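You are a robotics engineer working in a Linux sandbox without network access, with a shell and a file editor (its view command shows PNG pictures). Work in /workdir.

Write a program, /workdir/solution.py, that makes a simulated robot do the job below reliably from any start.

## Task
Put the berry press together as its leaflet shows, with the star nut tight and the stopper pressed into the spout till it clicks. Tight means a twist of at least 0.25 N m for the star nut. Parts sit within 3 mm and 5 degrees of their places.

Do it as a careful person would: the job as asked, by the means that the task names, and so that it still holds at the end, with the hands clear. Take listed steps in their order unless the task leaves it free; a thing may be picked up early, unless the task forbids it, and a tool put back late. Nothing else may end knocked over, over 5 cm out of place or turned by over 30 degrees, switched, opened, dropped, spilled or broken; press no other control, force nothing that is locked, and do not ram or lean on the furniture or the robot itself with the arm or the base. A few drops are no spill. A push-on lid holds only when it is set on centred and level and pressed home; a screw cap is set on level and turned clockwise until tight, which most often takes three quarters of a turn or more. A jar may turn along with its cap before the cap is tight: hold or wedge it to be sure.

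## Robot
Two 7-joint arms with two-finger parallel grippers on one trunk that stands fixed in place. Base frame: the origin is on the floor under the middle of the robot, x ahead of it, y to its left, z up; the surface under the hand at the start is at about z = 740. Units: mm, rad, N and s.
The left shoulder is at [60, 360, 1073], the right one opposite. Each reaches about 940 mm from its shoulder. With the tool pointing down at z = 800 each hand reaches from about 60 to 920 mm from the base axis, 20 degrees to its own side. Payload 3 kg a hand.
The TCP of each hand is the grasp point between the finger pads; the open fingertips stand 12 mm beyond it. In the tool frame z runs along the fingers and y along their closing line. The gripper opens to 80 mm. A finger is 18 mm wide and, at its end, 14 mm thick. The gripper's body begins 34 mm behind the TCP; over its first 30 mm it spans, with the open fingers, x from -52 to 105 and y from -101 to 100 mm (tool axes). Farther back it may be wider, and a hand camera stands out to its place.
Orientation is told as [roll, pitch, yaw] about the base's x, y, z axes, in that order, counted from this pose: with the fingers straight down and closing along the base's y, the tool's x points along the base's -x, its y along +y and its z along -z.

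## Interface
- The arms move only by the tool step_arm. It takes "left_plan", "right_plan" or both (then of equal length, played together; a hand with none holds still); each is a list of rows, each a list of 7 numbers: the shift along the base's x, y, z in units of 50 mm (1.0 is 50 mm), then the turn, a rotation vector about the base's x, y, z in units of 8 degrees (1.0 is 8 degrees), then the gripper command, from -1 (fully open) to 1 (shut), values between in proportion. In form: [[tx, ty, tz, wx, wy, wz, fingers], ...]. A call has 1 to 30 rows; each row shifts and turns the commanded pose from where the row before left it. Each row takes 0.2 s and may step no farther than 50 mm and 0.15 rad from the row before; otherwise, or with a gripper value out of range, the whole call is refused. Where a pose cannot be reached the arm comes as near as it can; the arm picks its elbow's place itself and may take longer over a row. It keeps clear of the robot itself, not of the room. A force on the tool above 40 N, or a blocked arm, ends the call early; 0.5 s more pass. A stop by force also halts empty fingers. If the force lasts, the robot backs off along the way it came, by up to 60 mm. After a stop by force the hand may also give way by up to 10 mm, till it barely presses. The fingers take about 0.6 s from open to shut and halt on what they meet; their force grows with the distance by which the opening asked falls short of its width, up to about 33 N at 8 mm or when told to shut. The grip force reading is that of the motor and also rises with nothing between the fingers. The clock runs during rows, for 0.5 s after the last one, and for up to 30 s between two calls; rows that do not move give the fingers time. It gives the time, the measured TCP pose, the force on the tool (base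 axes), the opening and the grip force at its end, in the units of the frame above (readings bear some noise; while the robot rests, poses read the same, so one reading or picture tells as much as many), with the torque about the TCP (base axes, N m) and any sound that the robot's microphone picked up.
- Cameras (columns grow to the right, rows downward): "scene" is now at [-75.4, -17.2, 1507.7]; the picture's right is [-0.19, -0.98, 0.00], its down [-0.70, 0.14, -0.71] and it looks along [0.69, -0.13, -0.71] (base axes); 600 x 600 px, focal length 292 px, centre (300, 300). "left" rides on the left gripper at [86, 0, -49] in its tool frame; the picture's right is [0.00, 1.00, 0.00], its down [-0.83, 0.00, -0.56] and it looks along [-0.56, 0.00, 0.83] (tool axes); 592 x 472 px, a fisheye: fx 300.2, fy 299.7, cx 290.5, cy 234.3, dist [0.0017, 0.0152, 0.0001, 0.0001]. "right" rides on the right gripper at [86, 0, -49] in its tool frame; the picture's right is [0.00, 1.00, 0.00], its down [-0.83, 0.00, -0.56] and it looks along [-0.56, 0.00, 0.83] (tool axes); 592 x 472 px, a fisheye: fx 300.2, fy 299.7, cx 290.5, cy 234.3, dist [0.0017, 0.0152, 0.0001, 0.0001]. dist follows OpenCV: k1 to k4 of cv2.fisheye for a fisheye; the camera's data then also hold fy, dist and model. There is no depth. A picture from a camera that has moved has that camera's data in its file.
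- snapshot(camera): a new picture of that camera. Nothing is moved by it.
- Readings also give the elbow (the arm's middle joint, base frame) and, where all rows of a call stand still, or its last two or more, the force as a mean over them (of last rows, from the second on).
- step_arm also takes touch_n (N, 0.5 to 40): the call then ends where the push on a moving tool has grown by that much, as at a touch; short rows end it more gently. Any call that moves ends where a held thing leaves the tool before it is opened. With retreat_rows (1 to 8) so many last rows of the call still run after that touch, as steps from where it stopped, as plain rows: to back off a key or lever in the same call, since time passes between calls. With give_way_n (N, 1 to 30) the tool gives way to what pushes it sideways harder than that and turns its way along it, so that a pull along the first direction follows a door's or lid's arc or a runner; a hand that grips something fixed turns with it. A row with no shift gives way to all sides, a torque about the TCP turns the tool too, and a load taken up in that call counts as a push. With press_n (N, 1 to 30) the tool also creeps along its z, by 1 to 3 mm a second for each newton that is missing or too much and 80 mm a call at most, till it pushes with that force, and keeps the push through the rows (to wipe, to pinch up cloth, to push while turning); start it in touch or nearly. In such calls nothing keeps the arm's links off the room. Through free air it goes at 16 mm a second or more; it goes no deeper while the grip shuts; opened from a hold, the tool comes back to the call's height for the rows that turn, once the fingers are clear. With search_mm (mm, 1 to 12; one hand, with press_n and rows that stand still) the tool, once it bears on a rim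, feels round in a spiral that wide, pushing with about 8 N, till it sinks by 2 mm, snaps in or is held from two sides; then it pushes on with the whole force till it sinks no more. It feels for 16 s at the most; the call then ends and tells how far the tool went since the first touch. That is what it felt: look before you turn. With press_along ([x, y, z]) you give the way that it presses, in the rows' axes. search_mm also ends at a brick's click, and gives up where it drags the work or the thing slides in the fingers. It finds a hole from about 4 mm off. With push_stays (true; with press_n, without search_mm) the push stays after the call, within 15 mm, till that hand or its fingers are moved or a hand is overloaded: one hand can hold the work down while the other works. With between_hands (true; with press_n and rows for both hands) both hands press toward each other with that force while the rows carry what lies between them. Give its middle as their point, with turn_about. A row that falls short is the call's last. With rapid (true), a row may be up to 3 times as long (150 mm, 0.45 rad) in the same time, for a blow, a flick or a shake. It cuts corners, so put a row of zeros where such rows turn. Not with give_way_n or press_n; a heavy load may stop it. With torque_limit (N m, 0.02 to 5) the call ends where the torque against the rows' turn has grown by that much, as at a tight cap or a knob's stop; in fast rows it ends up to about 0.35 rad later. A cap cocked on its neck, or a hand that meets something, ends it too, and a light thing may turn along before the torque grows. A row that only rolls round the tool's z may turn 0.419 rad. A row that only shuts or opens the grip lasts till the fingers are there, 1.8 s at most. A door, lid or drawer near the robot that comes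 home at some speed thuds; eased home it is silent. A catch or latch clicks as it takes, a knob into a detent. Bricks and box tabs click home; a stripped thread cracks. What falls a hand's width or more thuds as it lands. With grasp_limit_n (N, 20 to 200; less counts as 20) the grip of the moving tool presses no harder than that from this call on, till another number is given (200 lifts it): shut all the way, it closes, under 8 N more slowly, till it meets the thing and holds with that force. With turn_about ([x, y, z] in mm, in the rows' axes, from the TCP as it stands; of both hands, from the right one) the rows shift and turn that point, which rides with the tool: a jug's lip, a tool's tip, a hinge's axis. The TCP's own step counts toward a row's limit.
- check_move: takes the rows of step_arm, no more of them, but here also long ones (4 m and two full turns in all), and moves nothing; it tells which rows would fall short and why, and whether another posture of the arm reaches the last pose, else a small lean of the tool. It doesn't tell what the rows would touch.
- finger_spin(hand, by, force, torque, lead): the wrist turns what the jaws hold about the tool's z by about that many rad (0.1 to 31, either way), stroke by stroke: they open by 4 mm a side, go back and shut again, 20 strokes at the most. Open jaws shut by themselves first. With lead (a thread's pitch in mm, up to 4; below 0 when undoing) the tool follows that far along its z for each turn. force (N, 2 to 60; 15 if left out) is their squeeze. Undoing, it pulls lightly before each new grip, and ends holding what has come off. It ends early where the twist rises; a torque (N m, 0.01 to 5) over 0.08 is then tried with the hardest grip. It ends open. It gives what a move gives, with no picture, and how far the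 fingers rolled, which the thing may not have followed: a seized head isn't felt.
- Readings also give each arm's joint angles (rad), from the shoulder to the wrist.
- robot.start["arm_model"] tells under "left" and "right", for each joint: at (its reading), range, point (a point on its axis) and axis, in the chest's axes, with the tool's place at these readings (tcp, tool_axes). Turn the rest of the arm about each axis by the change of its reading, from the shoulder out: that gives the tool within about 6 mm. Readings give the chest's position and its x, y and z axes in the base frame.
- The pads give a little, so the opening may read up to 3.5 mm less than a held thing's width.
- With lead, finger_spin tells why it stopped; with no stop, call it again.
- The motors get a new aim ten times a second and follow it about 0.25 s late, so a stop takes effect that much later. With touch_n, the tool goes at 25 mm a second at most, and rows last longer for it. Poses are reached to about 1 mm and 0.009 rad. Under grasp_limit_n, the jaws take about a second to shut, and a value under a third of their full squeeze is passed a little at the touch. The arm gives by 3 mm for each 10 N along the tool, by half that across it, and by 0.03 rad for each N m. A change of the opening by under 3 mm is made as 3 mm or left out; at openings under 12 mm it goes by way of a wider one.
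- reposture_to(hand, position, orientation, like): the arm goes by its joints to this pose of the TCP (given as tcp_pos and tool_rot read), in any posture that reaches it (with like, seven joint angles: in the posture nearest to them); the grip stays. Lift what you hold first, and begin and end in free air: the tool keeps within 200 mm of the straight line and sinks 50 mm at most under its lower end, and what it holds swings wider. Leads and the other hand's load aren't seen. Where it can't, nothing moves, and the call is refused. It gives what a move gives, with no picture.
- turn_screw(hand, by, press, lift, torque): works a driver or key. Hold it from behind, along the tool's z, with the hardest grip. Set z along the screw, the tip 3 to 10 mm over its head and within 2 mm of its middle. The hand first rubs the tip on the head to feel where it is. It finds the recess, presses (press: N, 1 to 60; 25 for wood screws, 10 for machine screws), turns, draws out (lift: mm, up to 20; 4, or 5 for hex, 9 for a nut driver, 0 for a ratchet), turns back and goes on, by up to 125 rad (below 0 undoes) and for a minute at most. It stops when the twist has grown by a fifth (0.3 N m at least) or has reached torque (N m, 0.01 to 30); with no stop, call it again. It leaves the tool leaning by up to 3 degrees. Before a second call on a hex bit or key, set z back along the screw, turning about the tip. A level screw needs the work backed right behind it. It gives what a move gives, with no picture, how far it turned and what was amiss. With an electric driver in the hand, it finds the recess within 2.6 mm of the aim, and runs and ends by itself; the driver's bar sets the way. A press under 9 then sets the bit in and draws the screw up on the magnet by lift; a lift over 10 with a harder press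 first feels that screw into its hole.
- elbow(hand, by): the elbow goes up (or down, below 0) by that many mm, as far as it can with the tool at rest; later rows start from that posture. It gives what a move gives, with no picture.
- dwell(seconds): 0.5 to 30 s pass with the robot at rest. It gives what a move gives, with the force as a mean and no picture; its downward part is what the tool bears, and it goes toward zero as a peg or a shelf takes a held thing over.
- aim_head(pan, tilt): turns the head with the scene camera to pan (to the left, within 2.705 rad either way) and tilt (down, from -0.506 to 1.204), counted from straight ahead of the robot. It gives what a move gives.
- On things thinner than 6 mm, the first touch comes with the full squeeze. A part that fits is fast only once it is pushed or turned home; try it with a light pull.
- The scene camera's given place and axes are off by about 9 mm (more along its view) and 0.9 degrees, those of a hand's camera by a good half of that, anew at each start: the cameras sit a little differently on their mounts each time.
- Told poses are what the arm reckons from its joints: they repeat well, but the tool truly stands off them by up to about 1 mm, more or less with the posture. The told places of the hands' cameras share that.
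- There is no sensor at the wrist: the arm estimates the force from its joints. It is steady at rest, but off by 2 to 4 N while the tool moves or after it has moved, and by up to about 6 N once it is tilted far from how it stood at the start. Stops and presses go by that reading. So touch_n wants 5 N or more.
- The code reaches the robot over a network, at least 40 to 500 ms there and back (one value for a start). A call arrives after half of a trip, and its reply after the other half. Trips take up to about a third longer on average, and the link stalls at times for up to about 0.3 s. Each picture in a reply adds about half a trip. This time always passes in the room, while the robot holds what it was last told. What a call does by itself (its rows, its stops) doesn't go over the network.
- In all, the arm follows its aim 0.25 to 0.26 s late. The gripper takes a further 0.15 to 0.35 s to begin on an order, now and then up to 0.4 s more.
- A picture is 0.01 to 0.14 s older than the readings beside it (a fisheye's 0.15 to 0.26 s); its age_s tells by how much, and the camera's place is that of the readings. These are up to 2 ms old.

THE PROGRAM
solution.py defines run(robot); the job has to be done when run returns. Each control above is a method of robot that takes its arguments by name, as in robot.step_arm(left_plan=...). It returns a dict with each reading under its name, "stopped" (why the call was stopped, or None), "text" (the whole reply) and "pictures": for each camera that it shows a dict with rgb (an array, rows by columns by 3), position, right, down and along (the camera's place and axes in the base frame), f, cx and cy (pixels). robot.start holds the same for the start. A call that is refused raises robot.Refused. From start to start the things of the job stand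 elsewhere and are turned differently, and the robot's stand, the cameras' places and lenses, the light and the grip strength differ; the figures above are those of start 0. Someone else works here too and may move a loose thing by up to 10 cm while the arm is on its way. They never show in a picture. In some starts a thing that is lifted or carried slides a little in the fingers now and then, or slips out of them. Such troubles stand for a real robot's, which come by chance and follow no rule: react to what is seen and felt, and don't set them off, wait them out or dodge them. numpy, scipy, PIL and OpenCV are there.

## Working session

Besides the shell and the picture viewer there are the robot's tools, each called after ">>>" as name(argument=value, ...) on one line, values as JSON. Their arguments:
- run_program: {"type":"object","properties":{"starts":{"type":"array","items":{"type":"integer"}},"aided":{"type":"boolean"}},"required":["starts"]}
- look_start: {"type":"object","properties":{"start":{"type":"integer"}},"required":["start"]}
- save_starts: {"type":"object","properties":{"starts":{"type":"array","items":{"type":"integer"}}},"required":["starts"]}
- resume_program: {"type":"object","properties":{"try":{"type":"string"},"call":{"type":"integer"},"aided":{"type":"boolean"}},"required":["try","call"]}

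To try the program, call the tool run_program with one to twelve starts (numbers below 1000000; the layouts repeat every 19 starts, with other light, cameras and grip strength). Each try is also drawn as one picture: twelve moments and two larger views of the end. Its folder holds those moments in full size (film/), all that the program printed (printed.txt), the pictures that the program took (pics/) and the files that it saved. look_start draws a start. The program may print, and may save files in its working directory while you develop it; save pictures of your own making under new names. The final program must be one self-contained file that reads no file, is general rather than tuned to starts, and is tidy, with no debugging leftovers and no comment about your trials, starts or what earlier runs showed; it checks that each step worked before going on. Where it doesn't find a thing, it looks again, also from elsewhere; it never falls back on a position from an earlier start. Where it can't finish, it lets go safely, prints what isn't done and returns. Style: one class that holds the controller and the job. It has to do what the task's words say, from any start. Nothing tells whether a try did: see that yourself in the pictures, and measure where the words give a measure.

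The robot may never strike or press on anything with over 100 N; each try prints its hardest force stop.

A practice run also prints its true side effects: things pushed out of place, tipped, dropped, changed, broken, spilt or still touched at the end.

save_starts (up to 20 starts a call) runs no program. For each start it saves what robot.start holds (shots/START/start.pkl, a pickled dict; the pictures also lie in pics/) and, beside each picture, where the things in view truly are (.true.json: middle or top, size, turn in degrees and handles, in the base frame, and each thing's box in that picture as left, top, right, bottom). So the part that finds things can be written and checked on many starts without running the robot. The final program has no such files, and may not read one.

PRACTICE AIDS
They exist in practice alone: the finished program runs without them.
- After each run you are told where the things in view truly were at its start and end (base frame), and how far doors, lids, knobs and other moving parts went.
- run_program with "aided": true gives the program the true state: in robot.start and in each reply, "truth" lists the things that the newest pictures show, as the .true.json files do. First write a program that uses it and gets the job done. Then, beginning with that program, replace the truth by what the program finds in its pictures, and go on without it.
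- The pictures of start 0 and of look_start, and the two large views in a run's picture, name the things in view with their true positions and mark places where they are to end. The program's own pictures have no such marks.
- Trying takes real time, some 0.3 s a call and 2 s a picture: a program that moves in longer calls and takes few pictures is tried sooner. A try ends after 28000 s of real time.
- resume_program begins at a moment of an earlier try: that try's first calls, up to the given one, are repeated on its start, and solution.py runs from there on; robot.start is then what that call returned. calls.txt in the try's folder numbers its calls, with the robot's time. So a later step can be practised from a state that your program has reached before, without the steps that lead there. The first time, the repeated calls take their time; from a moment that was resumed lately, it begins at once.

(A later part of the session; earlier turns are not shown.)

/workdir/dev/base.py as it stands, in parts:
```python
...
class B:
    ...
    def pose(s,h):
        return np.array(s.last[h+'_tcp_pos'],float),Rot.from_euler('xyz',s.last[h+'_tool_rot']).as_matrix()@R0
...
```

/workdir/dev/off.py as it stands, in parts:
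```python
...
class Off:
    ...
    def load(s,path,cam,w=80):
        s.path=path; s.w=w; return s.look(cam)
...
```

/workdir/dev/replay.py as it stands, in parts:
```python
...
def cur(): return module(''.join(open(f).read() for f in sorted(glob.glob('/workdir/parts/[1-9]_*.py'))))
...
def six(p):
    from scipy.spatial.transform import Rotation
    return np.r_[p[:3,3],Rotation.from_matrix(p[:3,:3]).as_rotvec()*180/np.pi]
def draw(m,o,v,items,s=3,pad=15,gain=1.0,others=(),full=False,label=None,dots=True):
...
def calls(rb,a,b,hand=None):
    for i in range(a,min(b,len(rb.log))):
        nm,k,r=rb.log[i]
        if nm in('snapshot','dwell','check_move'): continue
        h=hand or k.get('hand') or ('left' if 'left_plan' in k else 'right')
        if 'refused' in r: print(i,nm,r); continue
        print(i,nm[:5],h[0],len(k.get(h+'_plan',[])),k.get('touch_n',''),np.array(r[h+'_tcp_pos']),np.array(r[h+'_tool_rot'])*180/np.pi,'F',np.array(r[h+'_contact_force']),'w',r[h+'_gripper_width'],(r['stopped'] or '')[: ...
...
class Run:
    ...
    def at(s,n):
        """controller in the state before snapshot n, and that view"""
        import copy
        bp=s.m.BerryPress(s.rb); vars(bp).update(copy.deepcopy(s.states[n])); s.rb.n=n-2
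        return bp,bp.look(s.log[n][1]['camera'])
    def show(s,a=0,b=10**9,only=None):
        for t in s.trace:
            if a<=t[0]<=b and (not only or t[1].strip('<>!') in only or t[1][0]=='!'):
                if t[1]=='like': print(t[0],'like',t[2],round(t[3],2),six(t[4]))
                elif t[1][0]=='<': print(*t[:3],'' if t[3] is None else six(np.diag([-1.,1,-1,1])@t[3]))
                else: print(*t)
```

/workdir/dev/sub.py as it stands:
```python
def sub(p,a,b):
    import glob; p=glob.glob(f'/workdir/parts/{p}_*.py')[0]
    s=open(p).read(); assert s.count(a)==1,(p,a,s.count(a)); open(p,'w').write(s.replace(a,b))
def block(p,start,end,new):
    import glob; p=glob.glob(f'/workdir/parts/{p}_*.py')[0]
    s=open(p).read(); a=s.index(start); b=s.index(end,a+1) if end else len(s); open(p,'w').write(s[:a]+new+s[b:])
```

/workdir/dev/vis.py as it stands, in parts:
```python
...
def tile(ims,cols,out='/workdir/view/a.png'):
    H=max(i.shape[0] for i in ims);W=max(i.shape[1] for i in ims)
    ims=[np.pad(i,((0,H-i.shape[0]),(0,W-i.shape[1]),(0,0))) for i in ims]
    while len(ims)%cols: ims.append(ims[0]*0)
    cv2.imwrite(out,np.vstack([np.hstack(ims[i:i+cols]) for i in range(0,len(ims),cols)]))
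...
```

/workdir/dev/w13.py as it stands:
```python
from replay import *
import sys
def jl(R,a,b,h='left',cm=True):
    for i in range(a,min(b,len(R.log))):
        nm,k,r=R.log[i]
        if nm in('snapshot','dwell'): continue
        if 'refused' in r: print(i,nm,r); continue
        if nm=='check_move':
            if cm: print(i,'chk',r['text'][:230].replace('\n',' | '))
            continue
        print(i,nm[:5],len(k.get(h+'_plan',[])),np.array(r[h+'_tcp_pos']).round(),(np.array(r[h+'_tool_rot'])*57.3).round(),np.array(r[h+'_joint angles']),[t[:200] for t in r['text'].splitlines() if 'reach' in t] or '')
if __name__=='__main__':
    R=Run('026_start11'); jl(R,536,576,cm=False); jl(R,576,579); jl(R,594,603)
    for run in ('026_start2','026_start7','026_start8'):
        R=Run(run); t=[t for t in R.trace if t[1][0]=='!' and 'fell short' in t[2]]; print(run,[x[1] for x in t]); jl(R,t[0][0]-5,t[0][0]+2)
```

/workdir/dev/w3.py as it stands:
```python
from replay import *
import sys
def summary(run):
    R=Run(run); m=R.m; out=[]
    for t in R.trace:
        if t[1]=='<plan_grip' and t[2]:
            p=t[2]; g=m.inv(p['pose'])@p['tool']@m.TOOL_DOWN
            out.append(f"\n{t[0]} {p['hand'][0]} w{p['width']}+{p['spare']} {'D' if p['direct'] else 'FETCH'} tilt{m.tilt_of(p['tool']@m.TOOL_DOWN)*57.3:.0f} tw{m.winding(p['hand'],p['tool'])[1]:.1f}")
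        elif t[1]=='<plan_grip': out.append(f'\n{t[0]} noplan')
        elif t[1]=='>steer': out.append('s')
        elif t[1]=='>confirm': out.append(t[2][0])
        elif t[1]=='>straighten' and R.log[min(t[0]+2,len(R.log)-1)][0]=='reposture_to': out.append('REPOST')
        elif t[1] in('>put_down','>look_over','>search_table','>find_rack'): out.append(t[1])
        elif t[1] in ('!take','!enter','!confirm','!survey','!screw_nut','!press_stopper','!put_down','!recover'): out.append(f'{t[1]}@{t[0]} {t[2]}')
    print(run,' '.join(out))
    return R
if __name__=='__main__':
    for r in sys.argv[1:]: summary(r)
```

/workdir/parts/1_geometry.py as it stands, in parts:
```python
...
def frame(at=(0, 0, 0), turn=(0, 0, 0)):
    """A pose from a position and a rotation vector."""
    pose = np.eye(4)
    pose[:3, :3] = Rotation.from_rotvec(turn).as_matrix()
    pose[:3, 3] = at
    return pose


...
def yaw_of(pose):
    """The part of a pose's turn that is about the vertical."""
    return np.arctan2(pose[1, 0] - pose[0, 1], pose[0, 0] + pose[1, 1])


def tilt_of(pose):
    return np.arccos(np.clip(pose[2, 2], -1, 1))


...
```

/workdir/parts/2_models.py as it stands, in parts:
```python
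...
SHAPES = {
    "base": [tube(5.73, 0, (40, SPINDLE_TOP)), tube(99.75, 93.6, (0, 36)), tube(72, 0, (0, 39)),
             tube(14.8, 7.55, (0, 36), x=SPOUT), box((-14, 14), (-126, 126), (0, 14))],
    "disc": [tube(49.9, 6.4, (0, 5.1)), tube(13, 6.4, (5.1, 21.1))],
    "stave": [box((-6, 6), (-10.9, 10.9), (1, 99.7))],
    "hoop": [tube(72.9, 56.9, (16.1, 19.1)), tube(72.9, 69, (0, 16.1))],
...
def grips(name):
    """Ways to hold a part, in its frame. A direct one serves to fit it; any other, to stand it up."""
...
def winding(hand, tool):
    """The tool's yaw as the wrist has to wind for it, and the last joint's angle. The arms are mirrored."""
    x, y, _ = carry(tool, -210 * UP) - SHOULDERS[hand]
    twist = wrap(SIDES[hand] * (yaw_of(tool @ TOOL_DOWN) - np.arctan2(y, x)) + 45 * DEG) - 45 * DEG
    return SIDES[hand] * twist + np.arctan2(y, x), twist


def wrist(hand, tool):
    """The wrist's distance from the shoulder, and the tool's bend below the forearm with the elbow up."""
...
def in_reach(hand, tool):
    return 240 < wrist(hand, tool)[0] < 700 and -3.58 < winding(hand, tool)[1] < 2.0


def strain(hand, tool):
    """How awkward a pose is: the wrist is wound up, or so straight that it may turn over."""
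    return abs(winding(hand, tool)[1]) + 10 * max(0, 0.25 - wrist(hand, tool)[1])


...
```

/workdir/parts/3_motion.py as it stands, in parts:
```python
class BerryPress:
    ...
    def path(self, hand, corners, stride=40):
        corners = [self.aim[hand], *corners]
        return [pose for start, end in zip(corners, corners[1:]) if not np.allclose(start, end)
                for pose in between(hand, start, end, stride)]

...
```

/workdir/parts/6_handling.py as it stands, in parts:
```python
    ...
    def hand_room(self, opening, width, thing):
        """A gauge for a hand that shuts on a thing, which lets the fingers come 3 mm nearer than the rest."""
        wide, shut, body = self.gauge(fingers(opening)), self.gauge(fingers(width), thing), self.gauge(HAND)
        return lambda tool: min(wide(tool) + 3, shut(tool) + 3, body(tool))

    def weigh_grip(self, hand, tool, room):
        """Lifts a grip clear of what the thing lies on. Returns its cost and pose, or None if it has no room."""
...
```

```bash
cd /workdir/dev; cat > w19.py <<'EOF'
from replay import *
R=Run('028_start18'); m=R.m
t=[t for t in R.trace if t[1]=='!take' and 'spacer' in t[2]][0]; n=max(k for k in R.states if k<t[0]); print(n,t)
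bp,v=R.at(n)
for th in bp.things:
    if th.name!='stave' and th.seat is None: print(th.name,six(th.pose),th.lost)
print([ (i,R.log[i][2]['text'][:120]) for i in range(n,t[0]+1) if R.log[i][0]=='check_move'][:4])
th=[t for t in bp.things if t.name=='spacer' and t.pose[0,3]>800][0]
room=bp.hand_room(50.5,46,th); res=[]
for h in m.HANDS:
  for g in m.grips('spacer'):
    tool=th.pose@g.pose
    if m.tilt_of(tool@m.TOOL_DOWN)>m.STEEPEST: continue
    sp=m.wrist(h,tool)[0]; w=bp.weigh_grip(h,tool,room)
    if sp<730: res.append((h,round(m.yaw_of(tool@m.TOOL_DOWN)*57.3),round(m.tilt_of(tool@m.TOOL_DOWN)*57.3),round(sp),round(room(tool),1),w and round(w[0])))
print([r for r in res if r[4]>-2])
EOF
python3 w19.py
```

```text
607 (608, '!take', 'no hand can get at the spacer')
leaflet [844.83 139.96 740.     0.     0.     0.  ] False
pumpkin [888.64 611.38 740.     0.     0.     0.  ] False
rack [704.5  401.84 740.     0.     0.   -12.53] False
nut [663.71 551.42 740.     0.     0.    23.06] False
spacer [ 926.18 -173.9   740.      0.      0.      0.  ] False
spacer [610.65 140.63 873.4    0.26   0.17  30.13] True
washer [513.44 363.96 754.6    0.     0.     0.  ] False
stopper [450.64 278.88 740.     0.     0.     0.  ] False
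block [513.44 363.96 740.     0.     0.    12.  ] False
[]
[('right', 0, 30, 724, np.float64(-0.7), None), ('right', 15, 30, 722, np.float64(-0.7), 40), ('right', 30, 30, 726, np.float64(-0.7), 41), ('right', 180, 50, 707, np.float64(2.9), None), ('right', 180, 40, 711, np.float64(2.9), None), ('right', 180, 30, 724, np.float64(2.9), None), ('right', -165, 50, 707, np.float64(5.2), 47), ('right', -165, 40, 710, np.float64(5.4), 38), ('right', -165, 30, 722, np.float64(5.4), 35), ('right', -150, 50, 707, np.float64(5.2), 47), ('right', -150, 40, 713, np.float64(5.4), 38), ('right', -150, 30, 726, np.float64(5.4), 36), ('right', -135, 50, 714, np.float64(5.2), 43), ('right', -135, 40, 722, np.float64(5.3), 39)]
```

>>> look_start(start=18)

```text
time_s: 0.0
left_tcp_pos: [431.3, 421.4, 1168.5]
left_tool_rot: [0.0, 0.0, 0.0]
left_contact_force: [0.0, 0.0, 0.0]
left_torque: [0.0, 0.0, 0.0]
left_gripper_width: 80.1
left_grasp_force: 0.0
left_joint angles: [-0.11, -0.581, -0.044, 2.381, -0.024, 1.342, -0.14]
left_elbow: [-43.9, 352.0, 1381.8]
right_tcp_pos: [639.6, -98.0, 1100.0]
right_tool_rot: [0.002, 0.0, -0.002]
right_contact_force: [0.0, 0.0, 0.0]
right_torque: [0.0, 0.0, 0.0]
right_gripper_width: 80.1
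right_grasp_force: 0.1
right_joint angles: [0.452, 0.251, -0.031, 1.663, 0.01, 1.225, 0.419]
right_elbow: [203.9, -293.0, 1359.1]
chest position: [0.0, 0.0, 1072.9]
chest axes: [[1.0, -0.0002, 0.0], [0.0002, 1.0, 0.0], [0.0, 0.0, 1.0]]
head pan, tilt: [0.065, 0.867]
pictures: runs/029_start18/pics/000_scene.png, runs/029_start18/pics/000_right.png, runs/029_start18/pics/000_left.png
```

View /workdir/runs/029_start18/pics/000_right.png

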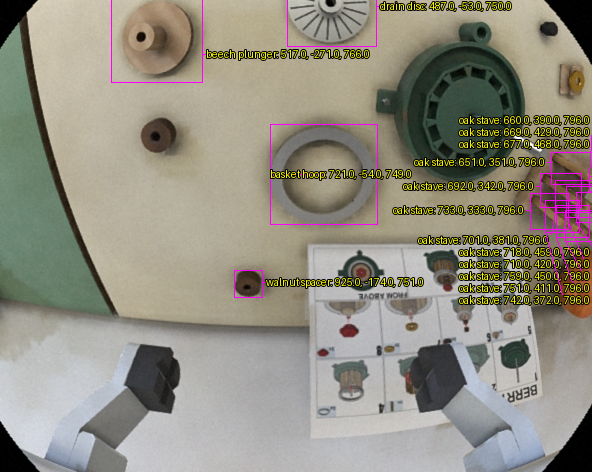

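```bash
cd /workdir/dev; cat > w20.py <<'EOF'
from replay import *
import glob
m=cur()
# largest span really reached, and what check_move said for the largest spans
from scipy.spatial.transform import Rotation as Ro
best=[]
for d in glob.glob('/workdir/runs/0[012]*'):
    if not os.path.exists(d+'/log.pkl'): continue
    try: log=pickle.load(open(d+'/log.pkl','rb'))
    except Exception: continue
    for x in log:
        if len(x)<3 or not isinstance(x[2],dict): continue
        r=x[2]
        for h in m.HANDS:
            if h+'_tcp_pos' in r:
                T=m.frame(r[h+'_tcp_pos'],Ro.from_euler('xyz',r[h+'_tool_rot']).as_rotvec())@m.TOOL_DOWN
                if abs(r[h+'_joint angles'][4])<1.5: best.append((round(m.wrist(h,T)[0]),r[h+'_joint angles'][3],d[-12:],h))
print(sorted(set(best))[::-1][:6])
for j4 in (0.105,0.3,0.467,0.6,0.7,0.8,0.9): print(j4,np.sqrt(326.6**2+392.8**2+2*326.6*392.8*np.cos(j4-0.467)))
EOF
python3 w20.py; python3 w3.py 026_start9 | grep -E 'w46|FETCH'
```

```text
[(721, 0.482, '/028_start18', 'right'), (721, 0.443, '/028_start18', 'right'), (720, 0.569, 's/025_start0', 'right'), (720, 0.567, 's/025_start0', 'right'), (719, 0.642, '/028_start14', 'right'), (718, 0.642, '/028_start14', 'right')]
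0.105 707.7483386421834
0.3 716.9147997128828
0.467 719.4
0.6 717.8233823408979
0.7 714.5650134293281
0.8 709.536151782511
0.9 702.7497004337304
386 r w46+18 D tilt0 tw0.0 !enter@396 the spacer slipped out of the fingers >look_over 
418 r w46+18 D tilt0 tw1.7 s spacer 
449 r w46+18 D tilt10 tw-0.8 s spacer 
```

```bash
cd /workdir/dev; python3 - <<'EOF'
from sub import *
sub(2,'return 240 < wrist(hand, tool)[0] < 700 and','return 240 < wrist(hand, tool)[0] < 717 and')
sub(2,'''    """How awkward a pose is: the wrist is wound up, or so straight that it may turn over."""
    return abs(winding(hand, tool)[1]) + 10 * max(0, 0.25 - wrist(hand, tool)[1])''','''    """How awkward a pose is: the arm stretched, the wrist wound up or so straight that it may turn over."""
    span, bend = wrist(hand, tool)
    return max(0, span - 690) / 4 + abs(winding(hand, tool)[1]) + 10 * max(0, 0.25 - bend)''')
EOF
python3 w3.py 028_start11 | cut -c1-250; cat > w21.py <<'EOF'
from w13 import *
R=Run('028_start11'); t=[t for t in R.trace if t[1][0]=='!' and 'out of reach' in t[2]]; print([(x[0],x[1]) for x in t][:12]); jl(R,t[0][0]-6,t[0][0]+8)
def truth(R,n,name):
    for i in range(n,0,-1):
        tr=R.log[i][2].get('truth')
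        if tr: return [x for x in tr if name in str(x)]
print(truth(R,200,'stave')[:1])
EOF
python3 w21.py | cut -c1-400
```

```text
028_start11 >find_rack 
47 r w26+18 D tilt0 tw-0.0 !enter@57 test drop of the disc at [ 560. -110.  935.] >look_over 
79 r w26+18 D tilt0 tw-0.8 s disc 
102 l w22+4.5 D tilt0 tw0.3 s stave 
125 l w22+4.5 D tilt0 tw0.3 s stave 
152 l w22+4.5 D tilt0 tw0.3 s stave 
180 l w22+4.5 D tilt0 tw0.2 REPOST s stave 
203 l w22+4.5 D tilt0 tw0.2 s stave 
225 l w22+4.5 D tilt0 tw0.2 REPOST s stave 
248 l w22+4.5 D tilt0 tw0.1 !enter@258 test drop of the stave at [613. 105. 799.] >look_over 
280 l w22+18 D tilt0 tw-0.3 s stave 
304 l w22+4.5 D tilt0 tw0.1 REPOST !enter@316 test drop of the stave at [553. 119. 799.] >look_over 
339 r w12+18 FETCH tilt41 tw-0.3 >put_down REPOST 
359 l w22+18 D tilt9 tw0.2 s stave 
380 l w22+18 D tilt0 tw0.5 s stave 
401 l w22+18 D tilt9 tw0.1 s s s s s s s stave !confirm@468 the stave does not sit in its place >look_over 
491 r w22+10 FETCH tilt29 tw-1.2 >put_down 
509 l w22+18 FETCH tilt40 tw-2.0 >put_down !take@528 the left arm did not get to its aim: out of reach >look_over !recover@530 the left arm did not get to its aim: out of reach >look_over !recover@532 the left arm did not get to its aim: out of reach
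[(528, '!straighten'), (528, '!travel'), (528, '!park'), (528, '!use'), (528, '!reaches'), (528, '!plan_grip'), (528, '!take'), (528, '!set_stave'), (530, '!straighten'), (530, '!travel'), (530, '!park'), (530, '!use')]
524 step_ 3 [ 390. -235.  847.] [  0. -50.  30.] [ 1.68  0.92 -0.55  1.51 -0.47  1.07  2.09] 
525 step_ 8 [ 390. -235.  840.] [  0. -50.  30.] [ 1.69  0.94 -0.57  1.51 -0.45  1.05  2.08] 
526 step_ 1 [ 390. -235.  839.] [  0. -50.  30.] [ 1.69  0.94 -0.57  1.51 -0.45  1.05  2.08] 
527 step_ 5 [ 364. -250.  865.] [  0. -50.  30.] [ 1.82  0.96 -0.69  1.49 -0.31  1.09  2.01] 
528 step_ 6 [ 364. -250.  889.] [  0. -50.  30.] [ 1.83  0.92 -0.7   1.5  -0.33  1.11  1.99] ['left hand out of reach, approached as far as the arm can: row 1 (row 1: the arm would meet the other arm; short by 10.0 mm and 0.0 rad)']
529 step_ 2 [ 364. -250.  890.] [  0. -50.  30.] [ 1.83  0.92 -0.7   1.5  -0.33  1.12  1.99] ['left hand out of reach, approached as far as the arm can: row 1 (row 1: the arm would meet the other arm; short by 14.0 mm and 0.0 rad)']
530 step_ 5 [ 364. -250.  890.] [  0. -50.  30.] [ 1.83  0.92 -0.7   1.5  -0.33  1.12  1.99] ['left hand out of reach, approached as far as the arm can: row 1 (row 1: the arm would meet the other arm; short by 37.0 mm and 0.0 rad)']
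531 step_ 2 [ 364. -250.  890.] [  0. -50.  30.] [ 1.83  0.92 -0.7   1.5  -0.33  1.12  1.99] ['left hand out of reach, approached as far as the arm can: row 1 (row 1: the arm would meet the other arm; short by 15.0 mm and 0.0 rad)']
532 step_ 5 [ 364. -250.  890.] [  0. -50.  30.] [ 1.83  0.92 -0.7   1.5  -0.33  1.12  1.99] ['left hand out of reach, approached as far as the arm can: row 1 (row 1: the arm would meet the other arm; short by 37.0 mm and 0.0 rad)']
533 step_ 2 [ 364. -250.  890.] [  0. -50.  30.] [ 1.83  0.92 -0.7   1.5  -0.33  1.12  1.99] ['left hand out of reach, approached as far as the arm can: row 1 (row 1: the arm would meet the other arm; short by 15.0 mm and 0.0 rad)']
534 step_ 5 [ 364. -250.  890.] [  0. -50.  30.] [ 1.83  0.92 -0.7   1.5  -0.33  1.12  1.99] ['left hand out of reach, approached as far as the arm can: row 1 (row 1: the arm would meet the other arm; short by 37.0 mm and 0.0 rad)']
535 step_ 2 [ 364. -250.  890.] [  0. -50.  30.] [ 1.83  0.92 -0.7   1.5  -0.33  1.12  1.99] ['left hand out of reach, approached as far as the arm can: row 1 (row 1: the arm would meet the other arm; short by 15.0 mm and 0.0 rad)']
[{'name': 'oak stave', 'centre': [535.0, 240.0, 796.0], 'size': [22.0, 12.0, 100.0], 'yaw': -100.0, 'tilt': 0, 'foot_top_z': [746.0, 846.0]}]
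```

```bash
cd /workdir/dev; cat > seq.py <<'EOF'
"""seq.py RUN a b [step] : pictures with the model's loose things / load drawn"""
from replay import *
def seq(run,ns,size=300,cols=6,names=None,full=False):
    R=Run(run); m=R.m; ims=[]; ks=sorted(R.states)
    for n in ns:
        bp,v=R.at(n); nx=R.states[min([k for k in ks if k>n] or [n])]
        load=nx['load'] or bp.load
        if load and v.camera==bp.hand: it=[(m.SHAPES[load.thing.name],v.tool@load.pose)]
        else: it=[(m.SHAPES[t.name],t.pose) for t in nx['things'] if t.name in m.GRIPS and t.seat is None and t.slot is None and (not names or t.name in names)]
        ims.append(draw(m,bp,v,it,s=size,pad=70,label=n,full=full))
    tile(ims,cols); return R
def truth(R,n,name):
    for i in range(n,0,-1):
        tr=R.log[i][2].get('truth')
        if tr: return [(x['centre'],x['yaw'],x['tilt']) for x in tr if name in x['name']]
if __name__=='__main__':
    R=Run(sys.argv[1]); ns=[n for n in sorted(R.states) if int(sys.argv[2])<=n<=int(sys.argv[3])][::int(sys.argv[4]) if len(sys.argv)>4 else 1]
    seq(sys.argv[1],ns[:18],names=sys.argv[5:] or None)
EOF
python3 - <<'EOF'
from seq import *
R=Run('028_start11'); ks=sorted(R.states); print([k for k in ks if 355<k<475])
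R=seq('028_start11',[363,368,372,375,379,404,409,413,416,422,450,468],names=['stave'])
for n in (338,358,379,400,468): print(n,[x for x in truth(R,n,'stave') if x[2]>1 or x[0][2] not in(812,796)])
R.show(359,420,['grasp','see_load']); calls(R.rb,364,380)
EOF
```

```text
[362, 367, 371, 375, 378, 383, 388, 392, 395, 399, 404, 409, 413, 416, 420, 423, 427, 430, 434, 437, 441, 444, 447, 451, 454, 458, 461, 465, 468, 474]Traceback (most recent call last):
  File "<stdin>", line 3, in <module>
  File "/workdir/dev/seq.py", line 6, in seq
    bp,v=R.at(n); nx=R.states[min([k for k in ks if k>n] or [n])]
         ~~~~^^^
  File "/workdir/dev/replay.py", line 73, in at
    bp=s.m.BerryPress(s.rb); vars(bp).update(copy.deepcopy(s.states[n])); s.rb.n=n-2
                                                           ~~~~~~~~^^^
KeyError: 363
```

View /workdir/view/a.png

```text
The path /workdir/view/a.png does not exist. Please provide a valid path.
```

```bash
cd /workdir/dev; python3 - <<'EOF'
from seq import *
R=seq('028_start11',[362,367,371,375,378,383,404,409,413,420,451,468],names=['stave'])
for n in (338,358,379,400,468): print(n,[x for x in truth(R,n,'stave') if x[2]>1 or x[0][2] not in(812,796)])
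R.show(359,414,['grasp','see_load']); calls(R.rb,363,380)
EOF
```

```text
338 [([536.0, 247.0, 797.0], -100.0, 10), ([522.0, 201.0, 796.0], -100.0, 9), ([543.0, 214.0, 800.0], -115.0, 45), ([596.0, -110.0, 819.0], 90.0, 31)]
358 [([537.0, 246.0, 797.0], -100.0, 10), ([522.0, 202.0, 796.0], -100.0, 9), ([400.0, 190.0, 790.0], -90.0, 0), ([596.0, -110.0, 819.0], 90.0, 31)]
379 [([536.0, 246.0, 797.0], -100.0, 9), ([528.0, -92.0, 819.0], -120.0, 31), ([400.0, 190.0, 790.0], -90.0, 0), ([596.0, -110.0, 819.0], 90.0, 31)]
400 [([536.0, 246.0, 797.0], -100.0, 9), ([528.0, -92.0, 819.0], -120.0, 31), ([596.0, -110.0, 819.0], 90.0, 31)]
468 [([506.0, 31.0, 750.0], 36.0, 90), ([528.0, -92.0, 819.0], -120.0, 31), ([596.0, -110.0, 819.0], 90.0, 31)]
362 >grasp [None]
367 >see_load [None]
367 <see_load None [   1.62    0.01 -106.4     1.12   -0.82 -179.99]
367 <grasp None [   1.62    0.01 -106.4     1.12   -0.82 -179.99]
371 >see_load [None]
371 <see_load None [   1.49   -0.15 -109.08   -1.21    0.83  179.99]
383 >grasp [None]
388 <grasp None [   0.43   -0.21 -101.55   -0.26    0.03    0.33]
392 >see_load [None]
392 <see_load None [  -0.14   -0.73 -101.35   -0.87    0.38    0.33]
395 >see_load [None]
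395 <see_load None [  -0.19   -0.82 -101.34   -0.96    0.43    0.33]
404 >grasp [None]
409 >see_load [None]
409 <see_load None [  17.89    1.53 -103.96  -14.29   -1.89  179.33]
409 <grasp None [  17.89    1.53 -103.96  -14.29   -1.89  179.33]
413 >see_load [None]
413 <see_load None [  18.12    0.68 -103.91  -14.49   -1.18  179.35]
363 step_ l 3  [510.3 204.9 869.6] [ -0.52  -9.51 -11.  ] F [-0.4  0.8  1. ] w 40.0  
364 step_ l 10 8 [514.2 203.9 845.2] [ -0.4  -9.4 -11. ] F [-1.7  0.3  1.2] w 40.0  
365 step_ l 1  [514.3 204.  845.4] [ -0.4  -10.03 -11.  ] F [-1.3  0.5  1.1] w 21.2  
369 step_ l 16  [507.1 -80.1 898.2] [  0.11   0.63 -30.08] F [-1.7  0.  -0.3] w 21.1  
372 step_ l 11 9 [507.4 -80.9 883.2] [  0.17   0.63 -30.08] F [-1.  -0.1  1.6] w 21.1  
373 step_ l 1  [507.4 -80.9 883.2] [  0.11   0.63 -30.08] F [-1.  -0.1  1.8] w 26.1  
376 step_ l 4  [507.  -80.7 923.1] [  0.11   0.63 -30.08] F [-0.7  0.3  0.1] w 26.1  
379 step_ l 2  [506.8 -80.6 953.2] [  0.17   0.63 -30.19] F [-1.9 -2.1 -0.6] w 26.1  
```

View /workdir/view/a.png

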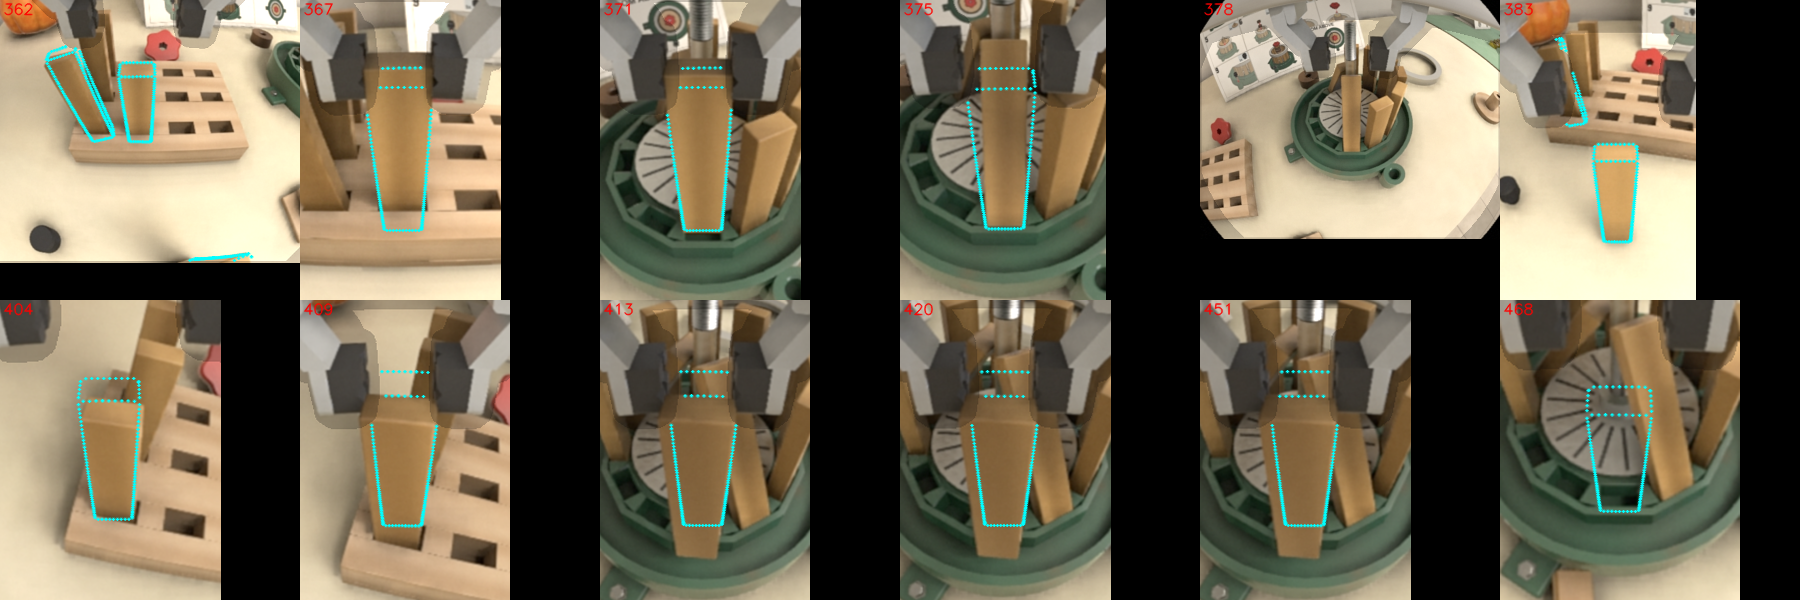

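```bash
cd /workdir; wc -l parts/*.py; cat dev/mk.sh dev/exp.sh
```

```text
  192 parts/1_geometry.py
  172 parts/2_models.py
  185 parts/3_motion.py
  237 parts/4_vision.py
  185 parts/5_survey.py
  247 parts/6_handling.py
  134 parts/7_job.py
 1352 total
#!/bin/sh
cd /workdir; cat parts/[1-9]_*.py > solution.py
[ "$1" = final ] || cat dev/dbg.py >> solution.py
python3 -m py_compile solution.py && rm -rf __pycache__
#!/bin/sh
# dev/exp.sh FILE : parts + dbg + FILE (which may override Traced methods)
cd /workdir; cat parts/[1-9]_*.py dev/dbg.py "$1" > solution.py; python3 -m py_compile solution.py && rm -rf __pycache__
```

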